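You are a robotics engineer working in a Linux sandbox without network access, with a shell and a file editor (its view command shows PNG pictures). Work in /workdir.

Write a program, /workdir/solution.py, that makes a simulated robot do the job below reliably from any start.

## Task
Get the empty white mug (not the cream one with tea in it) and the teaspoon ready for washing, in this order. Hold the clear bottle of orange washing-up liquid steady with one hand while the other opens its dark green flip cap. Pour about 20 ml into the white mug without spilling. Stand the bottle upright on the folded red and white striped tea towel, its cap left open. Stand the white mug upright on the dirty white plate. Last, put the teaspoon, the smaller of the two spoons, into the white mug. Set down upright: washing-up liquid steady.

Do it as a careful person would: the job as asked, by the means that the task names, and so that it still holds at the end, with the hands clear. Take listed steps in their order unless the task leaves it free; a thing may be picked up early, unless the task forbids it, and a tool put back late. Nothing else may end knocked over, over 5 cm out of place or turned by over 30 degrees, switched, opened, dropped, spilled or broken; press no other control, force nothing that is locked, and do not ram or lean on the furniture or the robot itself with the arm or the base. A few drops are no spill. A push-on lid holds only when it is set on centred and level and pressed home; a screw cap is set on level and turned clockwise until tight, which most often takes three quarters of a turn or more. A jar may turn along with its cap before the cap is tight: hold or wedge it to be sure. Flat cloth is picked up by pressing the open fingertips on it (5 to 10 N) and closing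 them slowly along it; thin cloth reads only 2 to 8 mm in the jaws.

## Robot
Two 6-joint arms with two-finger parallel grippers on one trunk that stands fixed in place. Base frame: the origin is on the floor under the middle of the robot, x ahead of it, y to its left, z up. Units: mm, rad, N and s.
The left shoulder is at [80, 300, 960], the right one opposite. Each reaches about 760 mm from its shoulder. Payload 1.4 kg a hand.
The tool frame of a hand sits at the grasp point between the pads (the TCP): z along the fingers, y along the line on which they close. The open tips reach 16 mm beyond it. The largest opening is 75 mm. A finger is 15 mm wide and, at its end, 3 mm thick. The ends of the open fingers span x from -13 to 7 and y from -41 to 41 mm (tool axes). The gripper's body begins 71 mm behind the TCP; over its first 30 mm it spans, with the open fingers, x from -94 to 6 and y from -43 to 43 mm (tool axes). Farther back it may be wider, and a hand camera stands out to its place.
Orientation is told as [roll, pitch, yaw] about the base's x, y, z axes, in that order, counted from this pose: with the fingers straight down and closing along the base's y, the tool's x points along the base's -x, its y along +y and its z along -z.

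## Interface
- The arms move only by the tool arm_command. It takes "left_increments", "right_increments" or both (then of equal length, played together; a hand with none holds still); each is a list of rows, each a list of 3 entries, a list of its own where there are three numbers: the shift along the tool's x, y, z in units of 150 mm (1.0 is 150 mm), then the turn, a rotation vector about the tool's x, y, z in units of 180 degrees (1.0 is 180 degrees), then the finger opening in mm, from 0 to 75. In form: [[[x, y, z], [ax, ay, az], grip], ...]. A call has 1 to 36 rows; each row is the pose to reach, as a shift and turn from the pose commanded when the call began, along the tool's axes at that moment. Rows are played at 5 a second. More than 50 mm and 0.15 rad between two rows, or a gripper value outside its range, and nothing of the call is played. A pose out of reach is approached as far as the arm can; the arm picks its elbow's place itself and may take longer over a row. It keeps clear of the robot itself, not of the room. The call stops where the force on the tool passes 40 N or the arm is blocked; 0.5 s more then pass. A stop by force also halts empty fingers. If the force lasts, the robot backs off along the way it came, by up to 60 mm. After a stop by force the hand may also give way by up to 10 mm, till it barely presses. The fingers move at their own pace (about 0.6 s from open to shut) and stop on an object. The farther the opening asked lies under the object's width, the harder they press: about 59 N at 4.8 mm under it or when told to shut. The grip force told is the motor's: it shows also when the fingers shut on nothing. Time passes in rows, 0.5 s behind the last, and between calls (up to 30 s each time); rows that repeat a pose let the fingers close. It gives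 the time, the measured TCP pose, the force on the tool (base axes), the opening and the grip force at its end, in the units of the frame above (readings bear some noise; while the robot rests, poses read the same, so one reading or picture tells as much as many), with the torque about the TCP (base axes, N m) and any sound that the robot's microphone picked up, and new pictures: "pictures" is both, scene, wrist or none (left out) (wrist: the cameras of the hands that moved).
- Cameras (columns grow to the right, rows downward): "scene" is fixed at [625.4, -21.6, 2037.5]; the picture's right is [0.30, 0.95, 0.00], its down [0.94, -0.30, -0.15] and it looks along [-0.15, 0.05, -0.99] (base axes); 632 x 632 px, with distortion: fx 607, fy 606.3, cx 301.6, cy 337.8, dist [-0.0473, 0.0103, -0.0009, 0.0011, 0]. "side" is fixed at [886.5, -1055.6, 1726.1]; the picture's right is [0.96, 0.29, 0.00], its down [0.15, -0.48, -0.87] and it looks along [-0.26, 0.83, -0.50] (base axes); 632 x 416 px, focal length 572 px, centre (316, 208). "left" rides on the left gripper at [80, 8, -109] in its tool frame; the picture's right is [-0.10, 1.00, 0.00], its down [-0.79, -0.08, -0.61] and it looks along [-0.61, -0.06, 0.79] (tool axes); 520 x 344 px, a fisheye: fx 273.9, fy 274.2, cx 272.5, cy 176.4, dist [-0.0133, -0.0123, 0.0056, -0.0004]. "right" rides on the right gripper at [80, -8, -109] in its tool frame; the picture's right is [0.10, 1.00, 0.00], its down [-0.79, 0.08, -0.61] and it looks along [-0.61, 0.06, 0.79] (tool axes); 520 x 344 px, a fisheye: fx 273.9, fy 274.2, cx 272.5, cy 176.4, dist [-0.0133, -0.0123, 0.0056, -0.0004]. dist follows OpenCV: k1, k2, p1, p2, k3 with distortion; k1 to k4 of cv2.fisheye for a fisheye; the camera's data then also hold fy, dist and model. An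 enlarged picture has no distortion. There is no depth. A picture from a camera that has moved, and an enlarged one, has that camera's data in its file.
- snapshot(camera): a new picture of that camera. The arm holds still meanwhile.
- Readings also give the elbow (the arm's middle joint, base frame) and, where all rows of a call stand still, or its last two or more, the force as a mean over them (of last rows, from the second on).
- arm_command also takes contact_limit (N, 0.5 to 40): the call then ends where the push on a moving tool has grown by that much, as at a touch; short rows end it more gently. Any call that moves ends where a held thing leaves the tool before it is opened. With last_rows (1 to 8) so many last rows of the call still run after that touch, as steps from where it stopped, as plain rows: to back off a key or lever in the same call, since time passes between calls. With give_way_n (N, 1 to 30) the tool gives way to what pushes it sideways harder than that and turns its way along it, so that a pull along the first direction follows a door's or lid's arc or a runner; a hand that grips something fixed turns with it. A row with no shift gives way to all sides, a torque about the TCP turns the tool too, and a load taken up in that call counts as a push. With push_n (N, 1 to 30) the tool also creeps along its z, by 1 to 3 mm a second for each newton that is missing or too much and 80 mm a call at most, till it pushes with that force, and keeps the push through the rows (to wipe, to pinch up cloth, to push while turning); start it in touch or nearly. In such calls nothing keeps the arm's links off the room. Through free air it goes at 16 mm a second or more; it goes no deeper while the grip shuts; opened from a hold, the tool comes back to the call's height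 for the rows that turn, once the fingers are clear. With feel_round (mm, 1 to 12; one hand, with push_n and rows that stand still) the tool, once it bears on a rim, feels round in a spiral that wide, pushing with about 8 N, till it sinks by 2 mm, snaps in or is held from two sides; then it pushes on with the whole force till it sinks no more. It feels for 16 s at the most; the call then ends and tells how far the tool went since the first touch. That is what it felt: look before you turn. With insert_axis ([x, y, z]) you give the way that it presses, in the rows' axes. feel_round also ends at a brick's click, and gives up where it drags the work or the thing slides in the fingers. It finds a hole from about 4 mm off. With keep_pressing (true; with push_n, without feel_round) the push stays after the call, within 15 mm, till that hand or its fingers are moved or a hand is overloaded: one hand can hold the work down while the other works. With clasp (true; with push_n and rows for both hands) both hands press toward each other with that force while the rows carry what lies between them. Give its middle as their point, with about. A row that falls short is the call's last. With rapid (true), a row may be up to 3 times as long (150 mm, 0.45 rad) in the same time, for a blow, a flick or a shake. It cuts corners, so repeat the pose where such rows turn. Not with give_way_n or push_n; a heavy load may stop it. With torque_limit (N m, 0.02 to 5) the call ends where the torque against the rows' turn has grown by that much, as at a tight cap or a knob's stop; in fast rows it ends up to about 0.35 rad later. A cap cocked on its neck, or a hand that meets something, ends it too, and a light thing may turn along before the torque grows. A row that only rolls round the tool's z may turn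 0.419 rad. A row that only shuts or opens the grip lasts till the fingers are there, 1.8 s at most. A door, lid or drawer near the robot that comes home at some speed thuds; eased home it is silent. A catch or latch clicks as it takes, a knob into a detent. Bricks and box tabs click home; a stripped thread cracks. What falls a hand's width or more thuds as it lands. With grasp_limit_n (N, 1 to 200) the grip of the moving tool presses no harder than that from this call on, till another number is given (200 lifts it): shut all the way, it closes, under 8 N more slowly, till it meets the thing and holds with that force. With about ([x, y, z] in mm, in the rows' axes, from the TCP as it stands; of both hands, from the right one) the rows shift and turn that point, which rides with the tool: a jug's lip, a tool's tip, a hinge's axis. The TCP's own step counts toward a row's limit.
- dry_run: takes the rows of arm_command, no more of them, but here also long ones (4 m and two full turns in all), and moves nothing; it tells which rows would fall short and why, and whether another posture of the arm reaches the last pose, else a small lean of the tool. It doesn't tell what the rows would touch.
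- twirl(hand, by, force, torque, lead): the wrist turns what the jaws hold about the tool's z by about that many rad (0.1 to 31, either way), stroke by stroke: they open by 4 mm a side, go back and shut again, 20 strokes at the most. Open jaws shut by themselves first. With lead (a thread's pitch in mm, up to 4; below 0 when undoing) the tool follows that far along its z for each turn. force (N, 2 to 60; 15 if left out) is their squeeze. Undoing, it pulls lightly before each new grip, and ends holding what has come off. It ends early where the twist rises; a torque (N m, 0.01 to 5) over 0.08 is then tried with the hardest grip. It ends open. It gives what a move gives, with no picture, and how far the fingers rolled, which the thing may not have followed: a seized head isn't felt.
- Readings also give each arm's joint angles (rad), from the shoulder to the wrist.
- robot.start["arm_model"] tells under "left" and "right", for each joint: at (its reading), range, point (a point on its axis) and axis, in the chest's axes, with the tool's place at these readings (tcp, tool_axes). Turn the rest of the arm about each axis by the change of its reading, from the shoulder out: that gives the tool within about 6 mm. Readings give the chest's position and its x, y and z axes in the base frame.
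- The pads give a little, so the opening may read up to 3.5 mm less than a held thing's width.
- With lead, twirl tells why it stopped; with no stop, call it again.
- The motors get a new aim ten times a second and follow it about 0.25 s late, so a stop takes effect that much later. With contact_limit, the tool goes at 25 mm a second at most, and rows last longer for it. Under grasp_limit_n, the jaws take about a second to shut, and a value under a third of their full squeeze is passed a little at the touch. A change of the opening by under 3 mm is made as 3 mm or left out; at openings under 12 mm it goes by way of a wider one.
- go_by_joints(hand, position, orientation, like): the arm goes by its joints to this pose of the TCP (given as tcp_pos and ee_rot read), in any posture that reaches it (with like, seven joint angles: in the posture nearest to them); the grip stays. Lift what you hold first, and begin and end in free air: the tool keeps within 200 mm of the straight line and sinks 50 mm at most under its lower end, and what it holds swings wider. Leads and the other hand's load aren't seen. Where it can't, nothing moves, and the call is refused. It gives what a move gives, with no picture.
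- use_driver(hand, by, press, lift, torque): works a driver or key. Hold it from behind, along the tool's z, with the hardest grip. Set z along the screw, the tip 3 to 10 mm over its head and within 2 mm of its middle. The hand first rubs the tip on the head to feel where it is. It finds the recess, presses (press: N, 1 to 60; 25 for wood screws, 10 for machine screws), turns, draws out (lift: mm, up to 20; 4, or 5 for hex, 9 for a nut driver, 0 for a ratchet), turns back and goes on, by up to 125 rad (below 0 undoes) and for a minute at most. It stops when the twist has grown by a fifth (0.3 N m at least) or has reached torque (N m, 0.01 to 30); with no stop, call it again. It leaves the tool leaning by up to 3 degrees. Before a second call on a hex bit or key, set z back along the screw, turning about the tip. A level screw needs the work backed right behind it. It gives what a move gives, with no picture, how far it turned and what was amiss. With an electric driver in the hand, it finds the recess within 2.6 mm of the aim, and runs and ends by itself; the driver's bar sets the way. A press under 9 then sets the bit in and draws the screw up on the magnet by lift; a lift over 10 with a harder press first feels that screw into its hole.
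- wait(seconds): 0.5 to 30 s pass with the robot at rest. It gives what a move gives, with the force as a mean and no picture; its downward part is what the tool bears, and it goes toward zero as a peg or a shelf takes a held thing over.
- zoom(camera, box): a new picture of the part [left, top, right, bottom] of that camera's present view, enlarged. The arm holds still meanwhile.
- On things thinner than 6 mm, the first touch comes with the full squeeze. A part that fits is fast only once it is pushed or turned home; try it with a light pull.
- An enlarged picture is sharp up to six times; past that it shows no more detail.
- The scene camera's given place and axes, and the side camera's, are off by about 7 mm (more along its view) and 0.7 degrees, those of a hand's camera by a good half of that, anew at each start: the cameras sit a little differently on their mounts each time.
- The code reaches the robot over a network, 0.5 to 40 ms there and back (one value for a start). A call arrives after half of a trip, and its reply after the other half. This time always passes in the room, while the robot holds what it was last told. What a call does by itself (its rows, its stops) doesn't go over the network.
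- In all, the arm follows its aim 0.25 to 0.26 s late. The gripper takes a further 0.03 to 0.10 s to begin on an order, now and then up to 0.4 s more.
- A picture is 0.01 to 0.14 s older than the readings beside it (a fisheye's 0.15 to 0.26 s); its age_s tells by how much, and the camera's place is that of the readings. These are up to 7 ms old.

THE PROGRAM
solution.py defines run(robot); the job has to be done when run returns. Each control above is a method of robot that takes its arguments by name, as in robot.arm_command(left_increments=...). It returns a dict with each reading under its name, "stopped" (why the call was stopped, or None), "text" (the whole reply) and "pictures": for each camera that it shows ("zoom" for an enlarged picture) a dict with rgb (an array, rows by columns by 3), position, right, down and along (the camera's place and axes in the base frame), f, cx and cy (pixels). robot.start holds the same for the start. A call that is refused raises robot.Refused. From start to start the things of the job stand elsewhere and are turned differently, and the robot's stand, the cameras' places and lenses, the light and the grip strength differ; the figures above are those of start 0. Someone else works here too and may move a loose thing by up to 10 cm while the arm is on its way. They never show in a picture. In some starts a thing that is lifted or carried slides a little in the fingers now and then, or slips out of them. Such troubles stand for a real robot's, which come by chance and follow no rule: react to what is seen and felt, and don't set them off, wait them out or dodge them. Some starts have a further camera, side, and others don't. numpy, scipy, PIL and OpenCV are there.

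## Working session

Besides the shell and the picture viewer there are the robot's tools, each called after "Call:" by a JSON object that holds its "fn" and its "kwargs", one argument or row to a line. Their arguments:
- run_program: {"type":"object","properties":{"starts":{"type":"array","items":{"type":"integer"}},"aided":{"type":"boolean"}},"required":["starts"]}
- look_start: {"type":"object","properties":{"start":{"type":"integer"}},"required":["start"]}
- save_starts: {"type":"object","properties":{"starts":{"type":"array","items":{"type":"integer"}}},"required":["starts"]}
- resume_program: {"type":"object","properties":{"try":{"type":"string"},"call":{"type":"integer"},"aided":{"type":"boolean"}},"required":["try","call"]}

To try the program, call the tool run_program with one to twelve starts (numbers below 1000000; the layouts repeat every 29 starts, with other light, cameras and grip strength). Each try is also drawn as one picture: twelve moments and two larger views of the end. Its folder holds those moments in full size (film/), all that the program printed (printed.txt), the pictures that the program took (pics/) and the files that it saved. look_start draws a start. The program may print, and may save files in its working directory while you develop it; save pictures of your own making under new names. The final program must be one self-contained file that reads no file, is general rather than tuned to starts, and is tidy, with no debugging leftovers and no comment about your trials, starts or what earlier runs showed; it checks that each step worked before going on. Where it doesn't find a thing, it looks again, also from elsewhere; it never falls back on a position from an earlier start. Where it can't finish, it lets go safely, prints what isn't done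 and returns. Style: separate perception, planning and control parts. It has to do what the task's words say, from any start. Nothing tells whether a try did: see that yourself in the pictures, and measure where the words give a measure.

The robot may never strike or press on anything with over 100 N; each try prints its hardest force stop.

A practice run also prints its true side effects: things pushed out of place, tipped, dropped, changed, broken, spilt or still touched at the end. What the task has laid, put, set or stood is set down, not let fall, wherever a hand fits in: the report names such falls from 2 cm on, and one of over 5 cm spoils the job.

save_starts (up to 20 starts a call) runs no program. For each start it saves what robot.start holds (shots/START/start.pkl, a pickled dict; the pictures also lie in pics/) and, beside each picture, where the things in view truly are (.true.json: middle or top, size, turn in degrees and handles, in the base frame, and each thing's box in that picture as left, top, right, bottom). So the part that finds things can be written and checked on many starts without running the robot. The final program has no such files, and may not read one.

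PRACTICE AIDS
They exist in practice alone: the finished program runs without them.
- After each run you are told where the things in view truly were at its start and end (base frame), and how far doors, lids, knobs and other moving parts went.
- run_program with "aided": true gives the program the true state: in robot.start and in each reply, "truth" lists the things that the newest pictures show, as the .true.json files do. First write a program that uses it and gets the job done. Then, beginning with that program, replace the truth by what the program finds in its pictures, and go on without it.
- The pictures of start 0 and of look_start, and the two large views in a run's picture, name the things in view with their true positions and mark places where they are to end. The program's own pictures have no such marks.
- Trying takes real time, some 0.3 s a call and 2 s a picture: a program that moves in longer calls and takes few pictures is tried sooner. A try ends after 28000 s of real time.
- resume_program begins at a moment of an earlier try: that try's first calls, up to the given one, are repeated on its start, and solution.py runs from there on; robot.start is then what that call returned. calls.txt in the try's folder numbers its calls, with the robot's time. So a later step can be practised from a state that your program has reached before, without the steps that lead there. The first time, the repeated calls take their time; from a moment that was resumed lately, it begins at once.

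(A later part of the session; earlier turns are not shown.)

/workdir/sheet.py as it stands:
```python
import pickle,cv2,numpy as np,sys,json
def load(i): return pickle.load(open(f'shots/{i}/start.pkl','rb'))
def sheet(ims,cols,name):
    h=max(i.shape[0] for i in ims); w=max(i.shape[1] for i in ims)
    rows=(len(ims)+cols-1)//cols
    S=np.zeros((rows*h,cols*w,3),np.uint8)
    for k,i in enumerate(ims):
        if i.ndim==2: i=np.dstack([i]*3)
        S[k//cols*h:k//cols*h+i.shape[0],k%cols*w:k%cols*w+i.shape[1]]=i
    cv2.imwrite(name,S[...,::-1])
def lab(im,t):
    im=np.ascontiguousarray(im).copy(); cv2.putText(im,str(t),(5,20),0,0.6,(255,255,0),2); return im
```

```bash
cd /workdir && ls runs/066_start291/pics | grep png | tail -32 | tr '\n' ' '; echo; tail -50 runs/066_start291/calls.txt | cut -c1-220; cat /tmp/v.py; ls runs/066_start291/film
```

```text
129_zoom.png 140_zoom.png 162_scene.png 172_zoom.png 182_zoom.png 197_scene.png 210_scene.png 211_zoom.png 212_zoom.png 213_zoom.png 214_zoom.png 220_left.png 223_left.png 241_scene.png 253_scene.png 254_zoom.png 255_zoom.png 256_zoom.png 257_zoom.png 261_right.png 265_right.png 288_scene.png 289_zoom.png 290_zoom.png 291_zoom.png 295_right.png 298_right.png 311_scene.png 316_scene.png 317_zoom.png 318_zoom.png 319_zoom.png 
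237 308.1 s arm_command
238 308.8 s arm_command
239 309.6 s arm_command
240 310.3 s arm_command
241 311.0 s arm_command
242 312.3 s arm_command
243 313.5 s arm_command
244 315.5 s arm_command
245 317.2 s arm_command
246 321.0 s arm_command
247 322.3 s arm_command
248 323.0 s arm_command
249 323.8 s arm_command
250 324.5 s arm_command
251 325.2 s arm_command
252 325.9 s arm_command
253 327.3 s arm_command
254 329.4 s arm_command
255 332.5 s arm_command
256 332.6 s snapshot
257 333.6 s zoom
258 336.3 s zoom
259 336.5 s zoom
260 340.2 s arm_command
261 343.2 s arm_command
262 344.2 s wait
263 344.2 s snapshot
264 346.1 s arm_command
265 347.1 s wait
266 347.1 s snapshot
267 348.8 s arm_command
268 349.5 s arm_command
269 350.2 s arm_command
270 350.9 s arm_command
271 351.7 s arm_command
272 353.0 s arm_command
273 354.1 s arm_command
274 355.6 s arm_command
275 357.4 s arm_command
276 362.4 s arm_command
277 365.1 s arm_command
278 365.1 s snapshot
279 368.5 s arm_command
280 369.8 s arm_command
281 371.2 s arm_command
282 374.3 s arm_command
283 374.3 s snapshot
284 375.3 s zoom
285 377.6 s zoom
286 377.8 s zoom
import sys,cv2,glob,numpy as np
from sheet import *
ims=[]
for f in sys.argv[2:]:
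    size=int(sys.argv[1]); im=cv2.imread('runs/'+f+'.png')[...,::-1]; k=size/max(im.shape[:2]); im=cv2.resize(im,None,fx=k,fy=k,interpolation=cv2.INTER_AREA if k<1 else cv2.INTER_CUBIC)
    pad=np.zeros((size,size,3),np.uint8); pad[:im.shape[0],:im.shape[1]]=im[:size,:size]; ims.append(lab(pad,f.replace('pics/','')))
sheet(ims,1500//size,'view/a.png')
00_0s.png
01_25s.png
02_52s.png
03_74s.png
04_97s.png
05_125s.png
06_155s.png
07_190s.png
08_235s.png
09_270s.png
10_333s.png
11_378s.png
```

```bash
cd /workdir && cat src/50_job.py
```

```text
# ======================================================================================
# The job
# ======================================================================================

ROUNDS = 12
WEIGHT = {"bottle": 2.9, "mug": 2.6, "spoon": 0.0}
HELD_WIDTH = {"bottle": (26, 52), "mug": (1.0, 12), "spoon": (1.0, 13)}
# How far a thing creeps on ahead of the hand as the soft wrist gives way over it.
CREEP = {"bottle": 1.0, "mug": 10.0, "spoon": 0.0}
SQUEEZE = {"bottle": 200, "mug": 200, "spoon": 14}
LID_WIDTH = (24, 30.2)
LID_AJAR, LID_OPEN, LID_OPEN_TO_POUR = rad(40), rad(70), rad(105)
DOSE, FLOW = 20.0, 8.5
READY_TILT, POURING_TILT = rad(72), rad(108)
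# Joint angles at which a hand's camera looks down on its half of the worktop from high up.
LOOKOUTS = np.array([[-0.2, -0.1, 1.0, 1.4, 1.0, 1.6], [0.2, -0.1, 1.1, 1.4, 2.3, -1.5]])


class Job:
    def __init__(self, robot):
        self.link = Link(robot)
        self.arms = self.link.arms
        self.eyes = Eyes(self.link, self.arms)
        self.scene = self.eyes.scene
        self.planner = Planner(self.scene, self.arms)
        self.pours, self.mouth_before_spoon = 0, None

    def run(self):
        for arm in self.arms:
            with suppress(Trouble):
                arm.glide(shift(-30, 0, 125) @ arm.pose, BRISK)
                arm.follow(np.linspace(arm.joints, PARKED, 30), BRISK)
        for _ in range(ROUNDS):
            try:
                self.clear_hands()
                self.survey()
                if self.undone():
                    self.calibrate()
                for _ in range(8):
                    if not self.undone():
                        return
                    self.undone()[0][1]()
            except Trouble as trouble:
                print(f"Looking again, as {trouble}.")
                self.planner.unrest += 0.15
        self.give_up()

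    def give_up(self):
        try:
            self.clear_hands()
        except Trouble as trouble:
            print(f"The hands could not be cleared, as {trouble}.")
        print("Not done:", "; ".join(step for step, _ in self.undone()))

    def undone(self):
        scene = self.scene
        poured = self.pours > 1 or self.pours == 1 and scene.liquid_in_mug is not False
        steps = [("open the cap", scene.lid_angle > (LID_OPEN if poured else LID_OPEN_TO_POUR), self.open_cap),
                 ("pour into the mug", poured, self.pour),
                 ("stand the bottle on the towel", self.stands("bottle", "towel", 62),
                  lambda: self.stand("bottle", "towel")),
                 ("stand the mug on the plate", self.stands("mug", "plate", 22), lambda: self.stand("mug", "plate")),
                 ("put the teaspoon into the mug", scene.spoon_in_mug, self.put_spoon_in)]
        return [(step, action) for step, done, action in steps if not done]

    def stands(self, name, support, tolerance):
        return ({name, support} <= set(self.scene.poses) and self.holder(name) is None
                and self.scene.distance(name, support) < tolerance)

    def holder(self, name):
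        return next((arm for arm in self.arms if arm.held == name), None)

    # --- The steps

    def open_cap(self):
        planner = self.planner
        holder, (station, yaw) = self.hold("bottle", planner.opening, then=planner.pour)
        if not np.allclose(station, self.scene.poses["bottle"]):
            self.set_down(holder, station)
        for _ in range(2):
            self.flip_lid(planner.other(holder), yaw)
            self.eyes.look_at_lid()
            if self.scene.lid_angle > LID_OPEN_TO_POUR:
                return
        raise Trouble("the cap has not opened")

    def flip_lid(self, arm, yaw):
        """Pinch the lid and lift it off its seat, and then sweep it over with one finger."""
        def move(name):
            return lid_moves(self.scene.poses["bottle"], yaw)[LID_MOVES.index(name)]
        arm.fingers(LID_OPENING)
        self.look_at(arm, "bottle", move("poised"))
        self.go(arm, move("poised"))
        self.eyes.sight(arm, "cap")
        arm.settle(move("poised"))
        if self.scene.lid_angle < LID_AJAR:
            arm.glide(move("pinch"), GENTLE)
            self.eyes.sight(arm, "cap")
            self.pinch_lid(arm, move("pinch"))
            bottle = self.scene.poses["bottle"]
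            arc = hinged(np.linspace(0, LID_LIFT - self.scene.lid_angle / 2, 12))
            with suppress(Stopped):
                arm.trace(bottle @ arc @ inverse(bottle) @ arm.pose, GENTLE, free=False)
            arm.fingers(LID_OPENING)
        arm.glide(move("behind"), GENTLE)
        arm.glide(move("swept"), GENTLE, free=False)
        arm.glide(move("withdrawn"))
        self.scene.lid_angle = LID_OPEN
        self.go(arm, PARKED)

    @staticmethod
    def pinch_lid(arm, hand):
        """Shut the fingers on the lid. Too low they meet the wider collar, and too high nothing."""
        for _ in range(5):
            arm.settle(hand, 1.2)
            arm.fingers(0)
            if LID_WIDTH[0] < arm.gap < LID_WIDTH[1]:
                return
            hand = shift(z=2 if arm.gap > LID_WIDTH[0] else -3) @ hand
            arm.fingers(LID_OPENING)
        raise Trouble("the fingers missed the lid")

    def pour(self):
        arm, spot = self.hold("bottle", self.planner.pour, then=self.planner.standing_on("bottle", "towel"))
        beside = inverse(self.scene.poses["mug"]) @ spot

        def hands(tilts):
            return pouring(self.scene.poses["mug"] @ beside, np.asarray(tilts)) @ arm.grasp
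        self.carry(arm, pouring(spot, np.zeros(1))[0])
        self.eyes.confirm("mug", self.robot_balls())
        try:
            arm.trace(hands(np.linspace(0, rad(58), 20)))
            self.eyes.watch_pouring(arm)
            arm.settle(hands([READY_TILT])[0], 4)
            ramp = np.linspace(READY_TILT, POURING_TILT, 4)
            tilts = [*ramp[1:], *[POURING_TILT] * (round(5 * DOSE / FLOW) - 3), *ramp[-2:0:-1]]
            self.pours, self.scene.liquid_in_mug = self.pours + 1, None
            with suppress(Stopped):
                arm.beat(hands([*tilts, *np.linspace(READY_TILT, 0, 16)]))
        finally:
            tilt = np.arccos(min((arm.pose @ inverse(arm.grasp))[2, 2], 1.0))
            arm.trace(hands(np.linspace(min(tilt, READY_TILT), 0, 25)))
        self.eyes.look_for_liquid(self.robot_balls())

    def stand(self, name, support):
        arm, spot = self.hold(name, self.planner.standing_on(name, support))
        self.set_down(arm, spot, support)
        self.let_go(arm)
        self.survey()

    def put_spoon_in(self):
        mouth = self.eyes.mug_mouth()
        arm, way = self.hold("spoon", self.planner.insert)
        over, inside = spoon_in_mug(self.scene.poses["mug"], *way)
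        try:
            self.carry(arm, over)
            arm.settle(over @ arm.grasp)
            self.eyes.confirm("mug", self.robot_balls())
            arm.glide(inside @ arm.grasp, GENTLE, free=False)
            arm.release(OPENING["spoon"])
        finally:
            self.mouth_before_spoon = mouth if arm.slipped or not arm.held else None
        arm.glide(poised("spoon in mug", inside @ arm.grasp))
        self.go(arm, PARKED)
        self.survey()

    # --- Handling things

    def hold(self, name, task, then=None):
        """Get a hold that serves a task, by way of new grasps where need be. Gives the arm and the task's plan."""
        for _ in range(4):
            arm, grasp, spot = self.planner.next_hold(name, task, then)
            if not arm.held:
                self.grip(arm, name, grasp)
            if spot is not None:
                self.set_down(arm, spot)
                self.let_go(arm)
                self.survey()
            elif choice := task(arm, arm.grasp):
                return arm, choice.plan
        raise Trouble(f"the {name} has been taken too often")

    def grip(self, arm, name, grasp):
        def hand():
            return self.scene.poses[name] @ grasp
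        arm.fingers(self.planner.finger_opening(arm, name, grasp))
        self.look_at(arm, name, hand())
        self.go(arm, poised(name, hand()))
        part = "cap" if by_collar(grasp) else name
        self.eyes.sight(arm, part)
        arm.settle(poised(name, hand()))
        if name == "spoon":
            grasp = self.reach_for_spoon(arm, grasp)
        else:
            arm.glide(hand(), GENTLE)
            if name == "bottle":
                self.eyes.sight(arm, part)
            arm.settle(hand())
        arm.fingers(0, SQUEEZE[name])
        if not HELD_WIDTH[name][0] < arm.gap < HELD_WIDTH[name][1]:
            raise Trouble(f"the fingers missed the {name}")
        arm.take(name, grasp)

    def reach_for_spoon(self, arm, grasp):
        """Bring the fingertips down on what is under the spoon, and give the grasp that comes of it.
        They press on the bare worktop, but only touch the plate, which would tip."""
        spoon = self.scene.poses["spoon"]
        if self.scene.ground(hull_of("spoon", spoon)).any():
            arm.touch_down(spoon @ grasp, 11, below=5)
            arm.bear_down(1)
            return inverse(spoon) @ arm.pose
        arm.touch_down(spoon @ grasp, 6, yielding=6)
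        arm.fingers(14)
        arm.bear_down(10)
        return grasp

    def lift(self, arm):
        if not arm.lifted:
            arm.lifted = True
            arm.weight_centre = transform(inverse(arm.grasp), 55 * UP)
            raised = shift(z=LIFT) @ self.scene.poses[arm.held] @ arm.grasp
            arm.glide(raised, GENTLE, weight=WEIGHT[arm.held])
            arm.settle(raised, 5)

    def carry(self, arm, goal):
        self.lift(arm)
        start = arm.pose @ inverse(arm.grasp)
        if arm.held == "spoon" and min(start[2, 2], goal[2, 2]) < 0.9:
            self.go(arm, goal @ arm.grasp)
        else:
            arm.follow(self.planner.carrying_way(arm, start, goal), BRISK if arm.laden else STEADY)
        self.scene.poses[arm.held] = goal

    def set_down(self, arm, spot, support=None):
        ahead = (spot @ arm.grasp)[:2, 2]
        spot = shift(*-CREEP[arm.held] * ahead) @ spot
        self.carry(arm, shift(z=LIFT) @ spot)
        if support:
            self.eyes.confirm(support, self.robot_balls())
        arm.settle(shift(z=LIFT) @ spot @ arm.grasp, 5)
        arm.touch_down(spot @ arm.grasp, 14)
        arm.bear_down(1)
        arm.lifted = False
        self.scene.poses[arm.held] = self.scene.supported(arm.held, arm.pose @ inverse(arm.grasp))

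    def let_go(self, arm):
        arm.release(OPENING[arm.held])
        self.withdraw(arm)

    def withdraw(self, arm):
        arm.follow(self.planner.retreat(arm), GENTLE)
        self.go(arm, PARKED)

    def clear_hands(self):
        """Put down what is held and park both arms, an empty one first."""
        for arm in sorted(self.arms, key=lambda arm: arm.held is not None):
            if arm.held:
                if arm.lifted and not arm.slipped:
                    self.set_down(arm, self.planner.rest(arm))
                elif arm.lifted and arm.gap > 20:
                    arm.touch_down(shift(z=-50) @ arm.pose, 50)
                    arm.bear_down(1)
                self.let_go(arm)
            elif length(arm.joints - PARKED) > 0.2:
                arm.fingers(arm.opening or 40 + 35 * (arm.gap > 15))
                self.withdraw(arm)

    # --- Moving and looking

    def go(self, arm, goal):
        """Move through free air to joint angles or to a hand pose."""
        arm.follow(self.planner.free_way(arm, goal if goal.ndim == 1 else arm.model.solve(goal)[0]), BRISK)

    def robot_balls(self):
        return np.vstack([arm_balls(arm.model, arm.joints, arm.gap, (arm.held, arm.grasp) if arm.held else None)
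                          for arm in self.arms])

    def survey(self):
        """Find the things, with both arms parked, and see what is in the mug."""
        self.eyes.renew_overview()
        for name in ("plate", "towel", "bottle", "mug"):
            self.search(name)
        if self.mouth_before_spoon is not None:
            self.eyes.look_for_spoon_in_mug(self.mouth_before_spoon)
            self.mouth_before_spoon = None
        if self.scene.spoon_in_mug:
            self.scene.poses["spoon"] = spoon_in_mug(self.scene.poses["mug"], *np.zeros(4))[1]
        else:
            self.eyes.look_for_liquid(self.robot_balls())
            self.search("spoon")
        self.eyes.map_worktop(self.robot_balls())

    def search(self, name):
        """Look for a thing from above, and else from the hands' lookouts, high over the worktop."""
        if self.eyes.find(name):
            return
        for arm, lookout in product(self.arms, LOOKOUTS):
            arm.follow(np.linspace(arm.joints, lookout, 30), BRISK)
            found = self.eyes.find(name, arm)
            arm.follow(np.linspace(arm.joints, PARKED, 30), BRISK)
            if found:
                self.eyes.find(name)
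                return
        raise Trouble(f"the {name} is not to be seen")

    def look_at(self, arm, name, then):
        viewpoint = self.planner.viewpoint(arm, name, then)
        if not viewpoint:
            raise Trouble(f"the {arm.side} hand finds no place to look at the {name} from")
        self.go(arm, viewpoint.plan)
        self.eyes.sight(arm, name)

    def calibrate(self):
        """Bring each arm into agreement with the scene camera, by a look at the plate or the mug."""
        self.eyes.forget_calibration()
        poses = self.scene.poses
        for arm in self.arms:
            nearest = min(("plate", "mug"), key=lambda name: length(place_of(poses[name]) - arm.model.origin))
            if self.planner.viewpoint(arm, nearest, arm.pose):
                self.look_at(arm, nearest, arm.pose)
                self.go(arm, PARKED)


def run(robot):
    Job(robot).run()
```

```bash
cd /workdir && export PYTHONPATH=$PYTHONPATH:.:dev && python3 /tmp/v.py 500 066_start291/pics/{261_right,265_right,291_zoom,295_right,298_right,311_scene,316_scene,318_zoom,319_zoom}
```

```text
(no output)
```

View /workdir/view/a.png

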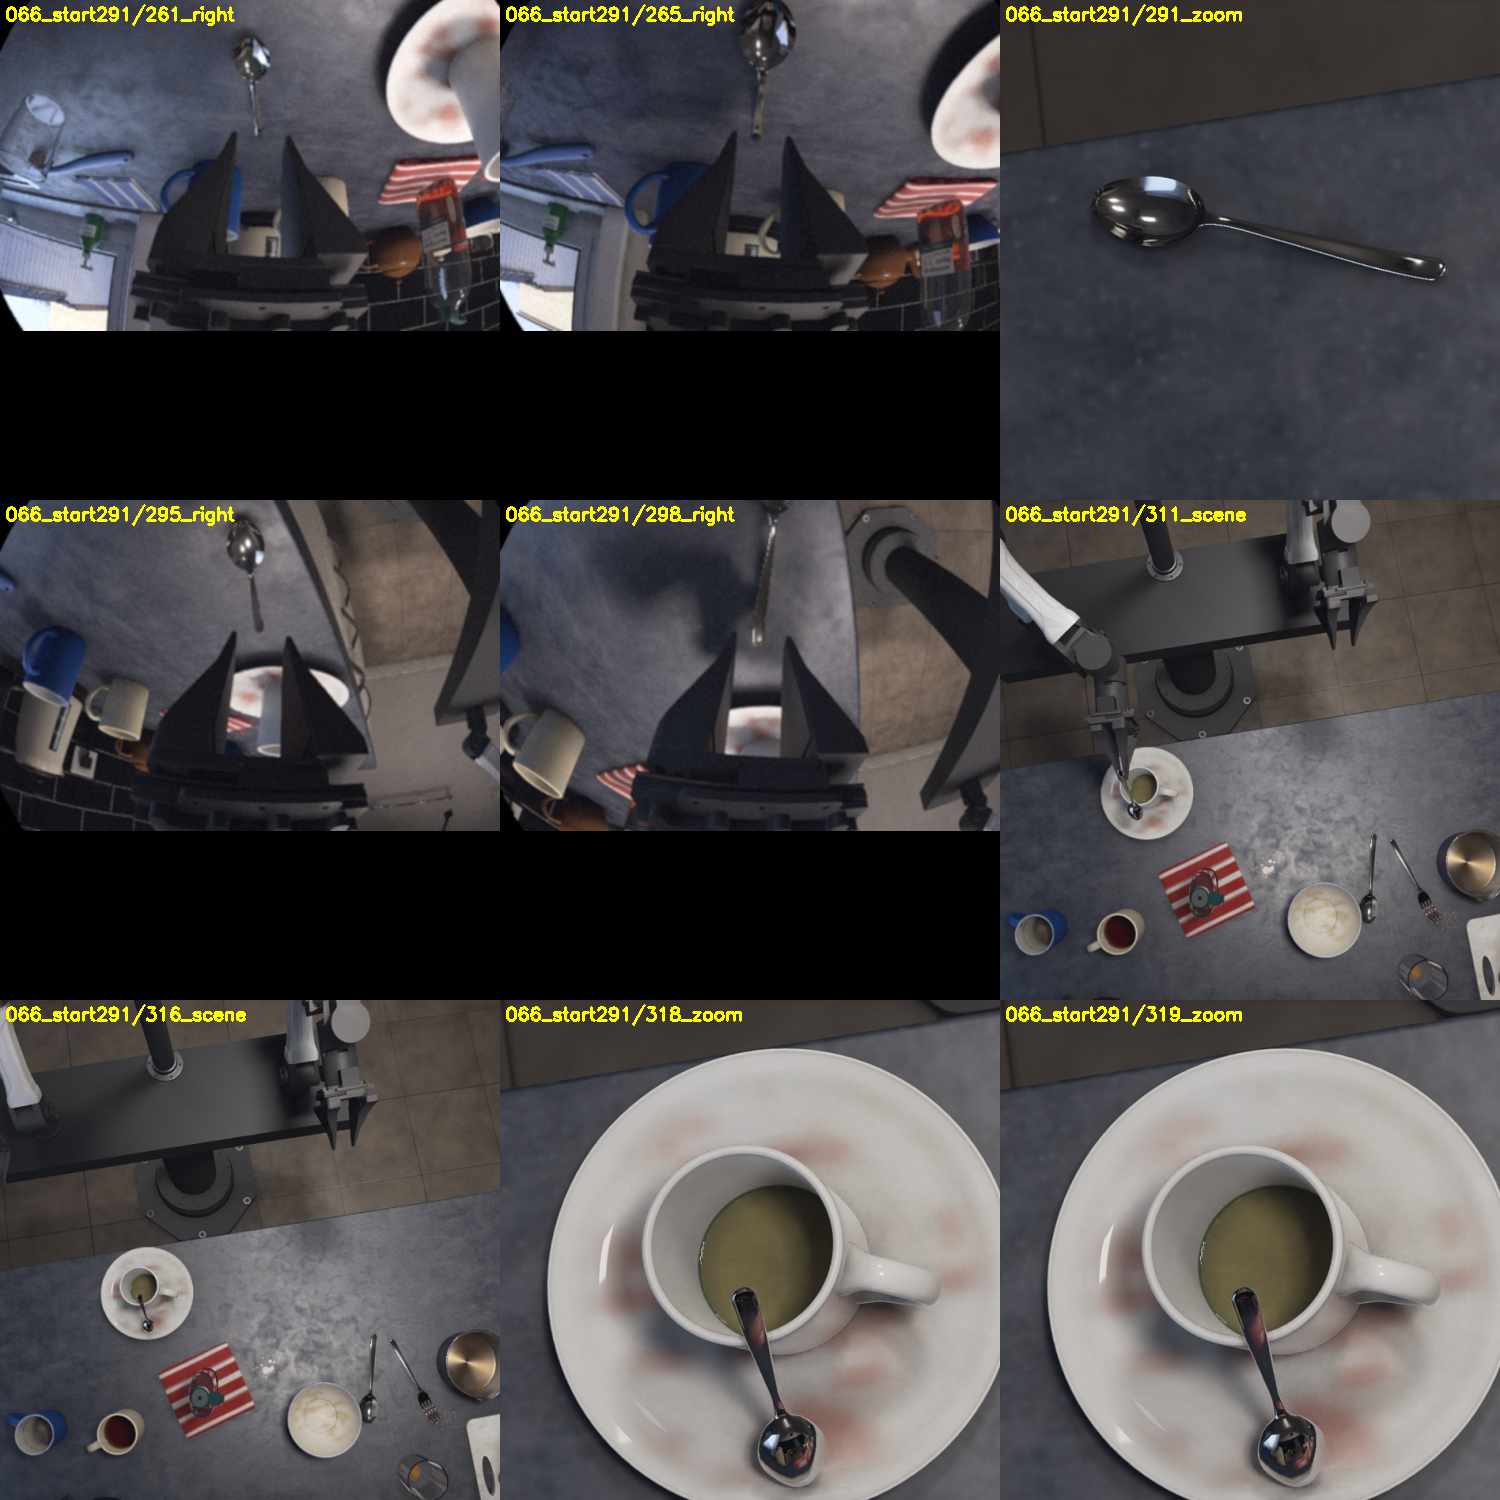

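```bash
cd /workdir && cat src/20_perception.py
```

```text
# ======================================================================================
# Perception: finding the things in pictures
# ======================================================================================

CELL, OUTLINE_ERROR = 2.0, 0.35
GRID = np.stack(np.meshgrid(np.arange(-200, 1000, CELL), np.arange(-950, 950, CELL), indexing="ij"), -1)


def camera_pose(picture):
    pose = shift(*picture["position"])
    pose[:3, :3] = np.transpose([picture["right"], picture["down"], picture["along"]])
    return pose


def look_up(image, pixels, border=cv2.BORDER_REPLICATE):
    """Interpolated values of an image at pixels [..., (column, row)]."""
    count = pixels.size // 2
    maps = np.zeros((count // 1024 + 1, 1024, 2), np.float32)
    maps.reshape(-1, 2)[:count] = pixels.reshape(-1, 2)
    values = cv2.remap(image, maps, None, cv2.INTER_LINEAR, borderMode=border)
    return values.reshape(-1, *image.shape[2:])[:count].reshape(pixels.shape[:-1] + image.shape[2:])


def blur(image, sigma):
    return cv2.GaussianBlur(np.asarray(image, np.float32), (0, 0), sigma)


def gradients(image):
    return [cv2.Sobel(image, cv2.CV_32F, *order) / 8 for order in ((1, 0), (0, 1))]


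def disc(radius):
    return cv2.getStructuringElement(cv2.MORPH_ELLIPSE, (2 * int(radius / CELL) + 1,) * 2)


def brightness(colour):
    return colour.mean(-1)


def tealness(colour):
    return colour[..., 1] - colour[..., 0] - abs(colour[..., 1] - colour[..., 2])


def redness(colour):
    return colour[..., 0] - colour[..., 1:].max(-1)


def warmth(colour):
    return colour[..., 0] - colour[..., 2]


def middle_of(outline, pose):
    return transform(pose, outline.mean((0, 1)))


def spread(sideways, upward=0.0, yaw=0.0, tilt=0.0):
    """The covariance of a twist."""
    return np.diag(np.maximum([sideways, sideways, upward, tilt, tilt, yaw], 1e-6) ** 2)


@dataclass
class Sighting:
    """A thing's pose as fitted, and the twist about centre that led there from the pose expected."""
    pose: np.ndarray
    score: float
    centre: np.ndarray = None
    twist: np.ndarray = None
    information: np.ndarray = None
    lid: float = None


class View:
    """A picture, in logarithmic colours, with the camera that took it."""

    def __init__(self, picture, camera=None):
        self.picture = picture
        self.camera = camera_pose(picture) if camera is None else camera
        self.colour = np.log(picture["rgb"].astype(np.float32) + 12)
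        self.size = np.array(self.colour.shape[1::-1])
        self.softened = {}

    def project(self, points):
        x, y, z = np.moveaxis((points - place_of(self.camera)) @ self.camera[:3, :3], -1, 0)
        model, k = self.picture.get("model"), self.picture.get("dist")
        if model == "fisheye":
            off_axis = np.hypot(x, y) + 1e-9
            angle = np.arctan2(off_axis, z)
            gain = angle * np.polyval([*k[::-1], 1], angle ** 2) / off_axis
            x, y = x * gain, y * gain
        else:
            x, y = x / np.maximum(z, 1), y / np.maximum(z, 1)
            if k is not None:
                square = np.minimum(x * x + y * y, 2)
                gain = 1 + k[0] * square + k[1] * square ** 2 + 2 * k[2] * y + 2 * k[3] * x
                x, y = x * gain + k[3] * square, y * gain + k[2] * square
        return np.stack([self.picture["cx"] + self.picture["f"] * x,
                         self.picture["cy"] + self.picture.get("fy", self.picture["f"]) * y], -1)

    def scale(self, point):
        """Pixels per mm at a point."""
        return self.picture["f"] / length(point - place_of(self.camera))

    def shows(self, points):
        pixels = self.project(points)
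        return ((pixels > 1) & (pixels < self.size - 2)).all(-1)

    def colours(self, points):
        return look_up(self.colour, self.project(points))

    def box(self, point, radius):
        """The part of the picture to enlarge for a look at a point's surroundings."""
        half = np.clip(radius * self.scale(point), self.size[0] / 12, self.size[1] / 2 - 1)
        centre = np.clip(self.project(point), half, self.size - half)
        return [int(value) for value in (*(centre - half), *(centre + half))]

    @cached_property
    def edges(self):
        """Each pixel's edge direction as a doubled angle, of length up to one."""
        across, down = gradients(blur(self.colour, 1.0))
        field = np.dstack([(down ** 2 - across ** 2).sum(-1), -2 * (across * down).sum(-1)])
        return field / ((across ** 2 + down ** 2).sum(-1, keepdims=True) + 0.035 ** 2)

    def only(self, pixels):
        """This view with the edges of these pixels alone."""
        view = View(self.picture, self.camera)
        view.edges = self.edges * pixels[..., None]
        return view

    def agreement(self, outline, poses, tolerance=1.0):
        """How well an outline [n, 2, 3] lies on the picture's edges (up to one) at each of the poses."""
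        if tolerance not in self.softened:
            self.softened[tolerance] = blur(self.edges, tolerance)
        start, end = (self.project(transform(poses, outline[:, i])) for i in (0, 1))
        edges = look_up(self.softened[tolerance], (start + end) / 2, cv2.BORDER_CONSTANT)
        dx, dy = np.moveaxis(end - start, -1, 0)
        alike = (edges[..., 0] * (dx * dx - dy * dy) + edges[..., 1] * 2 * dx * dy) / (dx * dx + dy * dy + 1e-6)
        return alike.mean(-1)

    def fit(self, outline, pose, covariance):
        """Shift and turn a thing, whose twist has this covariance, till its outline lies on the edges."""
        random, draws, reach = np.random.default_rng(0), np.zeros((1, 6)), 1.4
        root, centre = np.linalg.cholesky(covariance).T, middle_of(outline, pose)
        tolerance = self.scale(centre) * np.sqrt(covariance.diagonal().max()) / 4
        for count, shrink in [(4000, 0.4)] + [(500, 0.66)] * 10:
            draws = np.vstack([draws, random.choice(draws, count) + random.normal(0, reach, (count, 6))])
            merits = self.agreement(outline, nudged(pose, centre, draws @ root), max(tolerance, 1.0))
            draws = draws[np.argsort(0.003 * (draws ** 2).sum(-1) - merits)[:25]]
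            reach, tolerance = reach * shrink, tolerance * 0.7
        found = nudged(pose, centre, draws[0] @ root)
        return Sighting(found, float(self.agreement(outline, found)), centre, draws[0] @ root,
                        self.information(outline, found))

    def information(self, outline, pose):
        """The inverse covariance of a twist that was fitted with this outline."""
        ends = self.project(transform(pose, outline.reshape(-1, 3))).reshape(-1, 2, 2)
        normals = (ends[:, 1] - ends[:, 0])[:, ::-1] * [1, -1]
        middles, centre, steps = outline.mean(1), middle_of(outline, pose), np.array([1, 1, 1, 0.01, 0.01, 0.01])
        moves = self.project(transform(nudged(pose, centre, np.diag(steps)), middles)) - ends.mean(1)
        rates = (moves * normals).sum(-1) / (length(normals) + 1e-9)
        rates /= steps[:, None] * self.scale(centre) * OUTLINE_ERROR
        return rates @ rates.T / len(outline)


# --- Outlines: short strokes along the edges that a thing shows, in its own frame


def ring(radius, height, count=48):
    angles = np.linspace(0, 2 * np.pi, count, endpoint=False)
    return np.stack([radius * np.cos(angles), radius * np.sin(angles), np.full(count, float(height))], -1)


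def bottle_body():
    oval = np.sign(ring(1, 1)) * abs(ring(1, 1)) ** 0.8
    return np.vstack([oval * section for section in BOTTLE_SECTIONS])


def strokes(corners, count, closed=True, drawn=np.asarray):
    """A chain of corners cut into strokes that are equally long as drawn."""
    corners = np.array([*corners, corners[0]] if closed else corners, float)
    along = np.concatenate([[0], np.cumsum(length(np.diff(drawn(corners), axis=0)))])
    points = np.stack([np.interp(np.linspace(0, along[-1], count + 1), along, axis) for axis in corners.T], -1)
    return np.stack([points[:-1], points[1:]], 1)


def silhouette(view, pose, points, count):
    """The outline of a convex body."""
    def drawn(corners):
        return view.project(transform(pose, corners)).astype(np.float32)
    return strokes(points[cv2.convexHull(drawn(points), returnPoints=False).ravel()], count, drawn=drawn)


def hinged(angle):
    """The lid's motion in the bottle's frame."""
    return shift(0, HINGE_OFFSET, COLLAR_TOP) @ turn("x", -angle) @ shift(0, -HINGE_OFFSET, -COLLAR_TOP)


def lid_outline(view, bottle, angle):
    lid = np.vstack([ring(LID_RADIUS, COLLAR_TOP), ring(LID_RADIUS, LID_TOP - 1.2)])
    return silhouette(view, bottle, transform(hinged(angle), lid), 24)


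def cap_outline(view, bottle):
    """The collar as seen from above."""
    collar = np.vstack([ring(FLANGE_RADIUS, COLLAR_FOOT), ring(COLLAR_RADIUS, COLLAR_TOP)])
    return np.vstack([silhouette(view, bottle, collar, 24), strokes(ring(COLLAR_RADIUS, COLLAR_TOP), 24)])


def bottle_outline(view, bottle, lid_angle):
    tab = [(x * TAB_HALF_WIDTH, y, LID_TOP) for x, y in ((-1, -9), (-1, -TAB_REACH), (1, -TAB_REACH), (1, -9))]
    parts = [silhouette(view, bottle, bottle_body(), 40), cap_outline(view, bottle),
             lid_outline(view, bottle, lid_angle), strokes(transform(hinged(lid_angle), tab), 32)]
    return np.vstack(parts + [strokes(ring(SPOUT_RADIUS, COLLAR_TOP), 16)] * int(lid_angle > rad(90)))


def near_side(view, bottle, radius, height):
    """The half of a ring round the bottle's axis that faces the camera."""
    eye = transform(inverse(bottle), place_of(view.camera))
    return transform(turn("z", np.arctan2(eye[1], eye[0]) - rad(82.5)), ring(radius, height)[:23])


def collar_side_outline(view, bottle):
    foot, top = near_side(view, bottle, COLLAR_RADIUS, 197.8), near_side(view, bottle, 14.5, 213.9)
    return strokes(np.vstack([foot, top[::-1]]), 72)


def cap_side_outline(view, bottle, lid_angle):
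    top = near_side(view, bottle, 11.9, 221.6)
    shut_lid = strokes([top[0] - 4 * UP, *top, top[-1] - 4 * UP], 36, closed=False)
    return np.vstack([collar_side_outline(view, bottle)] + [shut_lid] * int(lid_angle < rad(20)))


def flank_outline(view, bottle):
    """The two edges of the bottle's body as seen from the side."""
    eye, section = transform(inverse(bottle), place_of(view.camera)), bottle_body()[:48]
    bearings = wrap(np.arctan2(*(section - eye).T[1::-1]) - np.arctan2(-eye[1], -eye[0]))
    return np.vstack([strokes([section[edge] + 6 * UP, section[edge] + 156 * UP], 60, closed=False)
                      for edge in (bearings.argmin(), bearings.argmax())])


def bottle_side_outline(view, bottle, lid_angle):
    """From well below, the lid is hidden and the neck shows through the body as a dark disc."""
    if transform(inverse(bottle), place_of(view.camera))[2] > 100:
        head = [cap_side_outline(view, bottle, lid_angle)]
    else:
        head = [collar_side_outline(view, bottle)[::2], strokes(ring(17, 189.5), 60)]
    return np.vstack([flank_outline(view, bottle), *head])


def finger_outline(opening):
    corners = np.array([(7.8, 23.3, -53), (7, 7.3, -12.5), (6.5, 3.1, 14.6), (6.5, 0, 14.6), (-3.6, 0, 14.6),
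                        (-16.5, 0, 0), (-36.4, 0, -33)])
    edge = strokes(corners + [0, opening / 2, 0], 60, closed=False)
    return np.vstack([edge, edge * [1, -1, 1]])


def plate_outline():
    return strokes(ring(PLATE_RADIUS - 0.5, PLATE_RIM - 1), 96)


def rim_outline():
    return np.vstack([strokes(ring(radius, MUG_HEIGHT - 1.5), 48) for radius in (MUG_RADIUS, MUG_BORE)])


def towel_corners():
    return transform(turn("z", np.pi / 4), ring(TOWEL_SIDE / np.sqrt(2), TOWEL_HEIGHT - 4, 4))


def spoon_corners():
    side = np.array([(-70, 1.5, 2), (-67, 4.1, 2), (-45, 3.9, 4), (-20, 3.0, 8), (8, 1.9, 13), (18, 2.3, 13),
                     (23, 3.3, 12), (28, 9.0, 10), (36, 13.5, 9), (45, 14.5, 9), (55, 13.1, 10), (64, 8.5, 10),
                     (69, 3.4, 10)])
    return np.vstack([side, side[::-1] * [1, -1, 1]])


# --- The search of the whole worktop


def cells(points):
    """Where points lie in the grid, as (column, row)."""
    return ((points[..., :2] - GRID[0, 0]) / CELL)[..., ::-1]


def grid_points(height):
    return np.dstack([GRID, np.full(GRID.shape[:2], WORKTOP + height)])


def stencil(corners, yaw=0.0):
    """A shape drawn to the grid's scale, weighted by its perimeter."""
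    pixels = transform(turn("z", yaw), corners)[:, 1::-1] / CELL
    half = int(length(pixels).max()) + 2
    fine = cv2.fillPoly(np.zeros((8 * half + 4,) * 2, np.float32), [np.int32((pixels + half + 0.5) * 4)], 1.0)
    shape = cv2.resize(fine, (2 * half + 1,) * 2, interpolation=cv2.INTER_AREA)
    return shape / cv2.arcLength(np.float32(pixels), True)


def match_map(feature, stencils):
    """For each cell, the share of the best stencil's border along which the feature falls outward."""
    across, down = gradients(blur(feature, 0.7))
    size = np.hypot(across, down) + 0.05
    outflow = -gradients(across / size)[0] - gradients(down / size)[1]
    scores = np.array([cv2.filter2D(outflow, -1, shape) for shape in stencils])
    return scores.max(0), scores.argmax(0)


def peaks(scores, count):
    """The best cells within the arms' range, at least 30 mm apart."""
    in_range = np.hypot(GRID[..., 0] - 60, abs(GRID[..., 1]) - 300) < 900
    rows, columns = np.nonzero((scores == cv2.dilate(scores, disc(30))) & in_range)
    best = np.argsort(-scores[rows, columns])[:count]
    return list(zip(rows[best], columns[best]))


def find_plate(view):
    scores, _ = match_map(brightness(view.colours(grid_points(PLATE_RIM))), [stencil(ring(PLATE_RADIUS, 0))])
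    cell = peaks(scores, 1)[0]
    return Sighting(view.fit(plate_outline(), standing(*GRID[cell]), spread(3)).pose, scores[cell])


def find_towel(view):
    points = grid_points(TOWEL_HEIGHT - 3)
    red = np.uint8((redness(view.colours(points)) > 0.45) & view.shows(points))
    cloth = cv2.morphologyEx(red, cv2.MORPH_CLOSE, disc(14)).astype(np.float32)
    yaws = np.arange(0, np.pi / 2, rad(5))
    stencils = [stencil(towel_corners(), yaw) for yaw in yaws]
    scores, best = match_map(cloth, stencils)
    cover = np.max([cv2.filter2D(cloth, -1, shape / shape.sum()) for shape in stencils], 0)
    cell = peaks(scores / 4 + cover, 1)[0]
    return Sighting(standing(*GRID[cell], yaws[best[cell]]), cover[cell])


def spot_bottle(view, _):
    """Where the dark green cap is."""
    teal = tealness(view.colours(grid_points(COLLAR_TOP)))
    scores = cv2.filter2D(teal.clip(0, 0.3), -1, disc(14) / disc(14).sum())
    return [standing(*GRID[cell]) for cell in peaks(scores, 1)]


def spot_mug(view, poses):
    """The rim of a mug's size that is most nearly as white as the plate's and has no dark tea inside."""
    plate_rim = transform(poses["plate"], ring(PLATE_RADIUS - 9, PLATE_RIM - 3))
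    if view.shows(plate_rim).sum() < 6:
        return []
    white = np.median(view.colours(plate_rim[view.shows(plate_rim)]), 0)
< truncated lines 344-511 >
...[2] + MUG_HEIGHT)
    return points[length(in_mouth - place_of(mug)[:2]) < MUG_BORE - 4]


def outline_of(part, view, pose, lid_angle=0.0):
    """What a thing, or the bottle's cap, is known by where it is expected."""
    outline = {"bottle": lambda: bottle_side_outline(view, pose, lid_angle),
               "cap": lambda: np.vstack([cap_side_outline(view, pose, lid_angle), strokes(ring(15.7, 192.7), 30)]),
               "towel": lambda: strokes(towel_corners(), 96), "spoon": lambda: strokes(spoon_corners(), 130),
               "mug": rim_outline, "plate": plate_outline}[part]()
    return outline[view.shows(transform(pose, outline[:, 0]))]


def shadow_of(view, balls):
    """The cells that these balls (x, y, z, radius) hide from the camera."""
    eye, shadow = place_of(view.camera), np.zeros(GRID.shape[:2], np.uint8)
    for ball, centre in zip(balls, cells(along_sight(view, balls[:, :3]))):
        gain = (eye[2] - WORKTOP) / (eye[2] - ball[2])
        cv2.circle(shadow, np.int32(centre), int((ball[3] + 20) * gain / CELL), 1, -1)
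    return shadow


def unhidden(view, points, balls):
    return look_up(shadow_of(view, balls), cells(along_sight(view, points))) == 0


def hull_of(name, pose):
    """Points whose convex hull holds a thing."""
    points = {"bottle": np.vstack([bottle_body(), ring(32, LID_TOP)]),
              "mug": np.vstack([ring(MUG_RADIUS, 0), ring(MUG_RADIUS, MUG_HEIGHT), [(80, 0, 20), (80, 0, 85)]]),
              "plate": ring(PLATE_RADIUS, PLATE_RIM), "towel": towel_corners() * 1.03, "spoon": spoon_corners()}[name]
    return transform(pose, points)


# --- What the robot knows of the room


@dataclass
class Scene:
    """The job's things, and for each cell its distance to other things and to the bare worktop's border.
    liquid_in_mug is None while that is not known."""
    poses: dict = field(default_factory=dict)
    lid_angle: float = 0.0
    liquid_in_mug: bool = None
    spoon_in_mug: bool = False
    clutter: np.ndarray = field(default_factory=lambda: np.full(GRID.shape[:2], 1000, np.float32))
    bare: np.ndarray = field(default_factory=lambda: np.zeros(GRID.shape[:2], np.float32))

    def distance(self, name, other):
        return length(place_of(self.poses[name] - self.poses[other])[:2])

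    def ground(self, points):
        """How high the plate or the towel rises from the worktop under these points."""
        on_plate, on_towel = (transform(inverse(self.poses[name]), points)[..., :2] for name in ("plate", "towel"))
        return np.maximum(np.interp(length(on_plate), [WELL_RADIUS, PLATE_RADIUS], [PLATE_WELL, PLATE_RIM], right=0),
                          TOWEL_HEIGHT * (abs(on_towel).max(-1) < TOWEL_SIDE / 2))

    def supported(self, name, pose):
        """How a thing rests at this place: upright on what is under it, or, the spoon, tipped till it lies lowest."""
        level = standing(*place_of(pose)[:2], yaw_of(pose))
        if name != "spoon":
            heights = [height for support, height in SUPPORT_HEIGHT.items()
                       if length(place_of(pose - self.poses[support])[:2]) < 75]
            return level @ shift(z=max(heights, default=0))
        along, slopes = np.linspace(-70, 70, 57), np.linspace(-0.4, 0.4, 41)
        underside = np.interp(along, [-70, -45, 10, 45, 70], [0, 2, 11, 0, 8])
        heights = (self.ground(place_of(level @ shift(along))) - underside - np.outer(slopes, along - 8)).max(-1)
        return level @ shift(8, 0, heights.min()) @ turn("y", -slopes[heights.argmin()]) @ shift(-8)


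class Calibration:
    """A Kalman filter for the scene camera's offset and for the zeros of both arms' joints."""

    OFFSET, ZEROS = np.array([20.0, 20.0]), np.array([0.015, 0.02, 0.02, 0.045, 0.045, 0.045])
    THING = spread(3.0, 1.0, 0.03, 0.005)
    DRIFT, GATE = 0.2, 45.0

    def __init__(self, models):
        self.models = models
        self.covariance = np.diag(np.concatenate([self.OFFSET, self.ZEROS, self.ZEROS]) ** 2)
        for model in models:
            model.offset, model.zero = np.zeros(3), np.zeros(6)

    def slots(self, model):
        return 2 + 6 * self.models.index(model) + np.arange(6)

    def loosen(self, model, share=1.0):
        """The zeros change a little with the arm's posture."""
        self.covariance[self.slots(model), self.slots(model)] += (share * self.DRIFT * self.ZEROS) ** 2

    def effects(self, model, joints, point):
        """How each unknown shifts and turns a point that rides with the hand."""
        effects = np.eye(6, 14) * [[1], [1], [0], [0], [0], [0]]
        effects[:, self.slots(model)] = model.jacobian(joints, transform(inverse(model.pose(joints)), point)).T
        return effects

    def doubt(self, model, joints, point):
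        """The covariance of the twist by which a thing at that point may seem to be off."""
        effects = self.effects(model, joints, point)
        return effects @ self.covariance @ effects.T + self.THING

    def learn(self, model, joints, sighting, held=False):
        """Take in a sighting of a standing thing by the hand's camera, or of a held one by the scene camera.
        Gives the twist by which the thing itself is taken to be off, or None for a sighting that cannot be."""
        effects = self.effects(model, joints, sighting.centre) * (1 if held else -1)
        expected = effects @ self.covariance @ effects.T + self.THING
        weights = np.linalg.solve(np.eye(6) + sighting.information @ expected, sighting.information)
        if sighting.twist @ weights @ sighting.twist > self.GATE:
            return None
        gain = self.covariance @ effects.T @ weights
        change = gain @ sighting.twist
        self.covariance -= gain @ effects @ self.covariance
        for each in self.models:
            each.offset = each.offset + [*change[:2], 0]
            each.zero = each.zero + change[self.slots(each)]
        return self.THING @ weights @ sighting.twist


class Eyes:
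    """Takes the pictures and keeps the scene and the calibration up to date."""

    LEAST_SCORE = {"plate": 0.4, "towel": 0.6, "bottle": 0.38, "mug": 0.44, "spoon": 0.38}
    LEAST_SCORE_FROM_HAND = {**LEAST_SCORE, "spoon": 0.54}
    # How a thing is spotted in an overview and measured in an enlarged picture, and the height to centre that on.
    CLOSE_LOOKS = {"bottle": (spot_bottle, measure_bottle, 150), "mug": (spot_mug, measure_mug, 70),
                   "spoon": (spot_spoon, measure_spoon, 0)}

    def __init__(self, link, arms):
        self.link, self.arms = link, arms
        self.scene, self.scores, self.found_in = Scene(), {}, {}
        self.overview = View(link.readings["pictures"]["scene"])
        self.calibration = Calibration([arm.model for arm in arms])
        self.lenses = {arm: link.readings["pictures"][arm.side] for arm in arms}
        self.mounts = {arm: self.find_mount(arm, self.lenses[arm]) for arm in arms}

    @staticmethod
    def find_mount(arm, picture):
        """The hand camera's true pose in the tool's frame, from where it sees the fingers."""
        told = inverse(arm.nominal.pose(arm.joints)) @ camera_pose(picture)
        fingers = View(picture, told).fit(finger_outline(arm.gap), np.eye(4), spread(4, 4, 0.007, 0.007))
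        return inverse(fingers.pose) @ told if fingers.score > 0.4 else told

    def picture(self, camera):
        return self.link.call("snapshot", camera=camera)["pictures"][camera]

    def close_up(self, point, radius=100):
        return View(self.link.call("zoom", camera="scene", box=self.overview.box(point, radius))["pictures"]["zoom"])

    def hand_view(self, arm, point=None, radius=42):
        """What a hand's camera sees once the arm is at rest; enlarged round a point if one is given."""
        self.link.call("wait", seconds=0.5)
        camera = arm.pose @ self.mounts[arm]
        if point is None:
            return View(self.picture(arm.side), camera)
        box = View(self.lenses[arm], camera).box(point, radius)
        return View(self.link.call("zoom", camera=arm.side, box=box)["pictures"]["zoom"], camera)

    def renew_overview(self):
        self.overview = View(self.picture("scene"))

    def forget_calibration(self):
        self.calibration = Calibration(self.calibration.models)

    def note(self, name, sighting, arm):
        """Take a sighting into the scene if it is good enough, and tell whether it is."""
        if sighting.score < (self.LEAST_SCORE if arm is None else self.LEAST_SCORE_FROM_HAND)[name]:
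            return False
        self.scene.poses[name], self.scores[name], self.found_in[name] = sighting.pose, sighting.score, self.overview
        if sighting.lid is not None:
            self.scene.lid_angle = sighting.lid
        return True

    def measure(self, name, guess, arm=None):
        _, measure, height = self.CLOSE_LOOKS[name]
        point = transform(guess, height * UP)
        return measure(self.close_up(point) if arm is None else self.hand_view(arm, point, 100), guess)

    def find(self, name, arm=None):
        """Look for a thing where it was last and then all over. A hand's camera, which tells like things apart
        less well than the one above, keeps to the neighbourhood of where the thing was."""
        scene, view = self.scene, self.overview if arm is None else self.hand_view(arm)
        if name not in self.CLOSE_LOOKS:
            return self.note(name, {"plate": find_plate, "towel": find_towel}[name](view), arm)

        def guesses():
            if name in scene.poses:
                yield scene.poses[name]
                if name == "spoon":
                    yield from spot_fallen_spoon(self.overview, self.found_in[name])
            for guess in self.CLOSE_LOOKS[name][0](view, scene.poses):
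                if arm is None or length(place_of(guess - scene.poses.get(name, guess))) < 250:
                    yield guess
        sightings, certain = [], max(self.LEAST_SCORE[name] + 0.1, 0.85 * self.scores.get(name, 0))
        for guess in filter(lambda guess: view.shows(place_of(guess)), guesses()):
            sightings.append(self.measure(name, scene.supported(name, guess), arm))
            if sightings[-1].score > certain:
                break
        return bool(sightings) and self.note(name, max(sightings, key=lambda sighting: sighting.score), arm)

    def map_worktop(self, robot_balls):
        """Note what else is on the worktop, and where it is bare."""
        view, worktop = self.overview, find_worktop(self.overview)
        open_to_view = shadow_of(view, robot_balls) == 0
        clutter = find_clutter(view, (worktop > 10) & open_to_view & beside(view, self.scene.poses))
        bare = (worktop > 0) & open_to_view & view.shows(grid_points(0)) & ~clutter
        self.scene.clutter, self.scene.bare = (np.float32(ndimage.distance_transform_edt(region) * CELL)
                                               for region in (~clutter, bare))

    def look_at_lid(self):
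        """Note how far the held bottle's lid is open."""
        bottle = self.scene.poses["bottle"]
        seen = measure_bottle(self.close_up(transform(bottle, 150 * UP)), bottle, rad(16))
        if seen.score < 0.3:
            raise Trouble("the lid is not to be seen")
        self.scene.poses["bottle"], self.scene.lid_angle = seen.pose, seen.lid

    def look_for_liquid(self, robot_balls):
        """Note whether there is liquid in the mug, if enough of its floor shows. Glare may whiten most of it."""
        if self.scene.liquid_in_mug:
            return
        mug = self.scene.poses["mug"]
        view = self.close_up(transform(mug, 70 * UP))
        floor, rim = mug_floor(view, mug), transform(mug, ring(MUG_RADIUS - 1.6, MUG_HEIGHT))
        floor, rim = (points[unhidden(view, points, robot_balls)] for points in (floor, rim))
        if len(floor) > 10 and len(rim) > 10 and view.agreement(rim_outline(), mug, 2.0) > 0.15:
            floor, rim = (look_up(blur(warmth(view.colour), 2), view.project(points)) for points in (floor, rim))
            self.scene.liquid_in_mug = bool(np.percentile(floor, 95) - np.median(rim) > 0.2)

    def mug_mouth(self):
        mug = self.scene.poses["mug"]
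        return mouth_of(self.close_up(transform(mug, 70 * UP)), mug)

    def look_for_spoon_in_mug(self, mouth_before):
        """Note whether something has come into the mug's mouth."""
        change = self.mug_mouth() - mouth_before
        self.scene.spoon_in_mug = np.mean(abs(change - np.median(change, 0)).max(-1) > 0.3) > 0.015

    def confirm(self, name, robot_balls):
        """Make sure that what the robot does not hide of a thing is still where it was in the overview."""
        view, pose = View(self.picture("scene")), self.scene.poses[name]
        outline = outline_of(name, view, pose)
        outline = outline[unhidden(view, transform(pose, outline[:, 0]), robot_balls)]
        if len(outline) > 24 and view.agreement(outline, pose, 1.5) < 0.5 * self.overview.agreement(outline, pose, 1.5):
            raise Trouble(f"the {name} has been moved")

    def watch_pouring(self, arm):
        """Look from above at the mug and at the tilted bottle's cap beside it."""
        bottle = arm.pose @ inverse(arm.grasp)
        spout, mouth = transform(bottle, COLLAR_TOP * UP), transform(self.scene.poses["mug"], MUG_HEIGHT * UP)
        view = self.close_up((spout + mouth) / 2)
        mug = view.fit(rim_outline(), self.scene.poses["mug"], spread(4))
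        if mug.score < 0.25:
            raise Trouble("the mug is not where it was")
        self.scene.poses["mug"] = mug.pose
        cap = measure_tilted_cap(view, bottle, self.scene.lid_angle)
        if cap.score < 0.25:
            raise Trouble("the bottle's cap is not where it should be")
        spouts = transform(np.array([cap.pose, bottle @ shift(z=-1)]), COLLAR_TOP * UP)
        miss, per_slide = along_sight(view, spouts, spout[2]) - spout[:2]
        if length(miss) > 18:
            arm.grasp = shift(z=np.clip(miss @ per_slide / (per_slide @ per_slide), 0, 40)) @ arm.grasp
            raise Trouble("the bottle has slid in the fingers")
        arm.grasp = inverse(shift(*miss) @ bottle) @ arm.pose

    def sight(self, arm, part):
        """Look at a standing thing with a hand's camera, and bring hand and thing into agreement."""
        name = "bottle" if part == "cap" else part
        pose = self.scene.poses[name]
        view = self.hand_view(arm, transform(pose, 207 * UP) if part == "cap" else None)
        outline = outline_of(part, view, pose, self.scene.lid_angle)
        self.calibration.loosen(arm.model)
        seen = view.fit(outline, pose, self.calibration.doubt(arm.model, arm.joints, middle_of(outline, pose)))
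        error = self.calibration.learn(arm.model, arm.joints, seen) if seen.score > 0.3 else None
        if error is None:
            raise Trouble(f"the {arm.side} hand does not see the {part} where it was")
        self.scene.poses[name] = nudged(pose, seen.centre, error * [1, 1, 1, 0, 0, 1])
```

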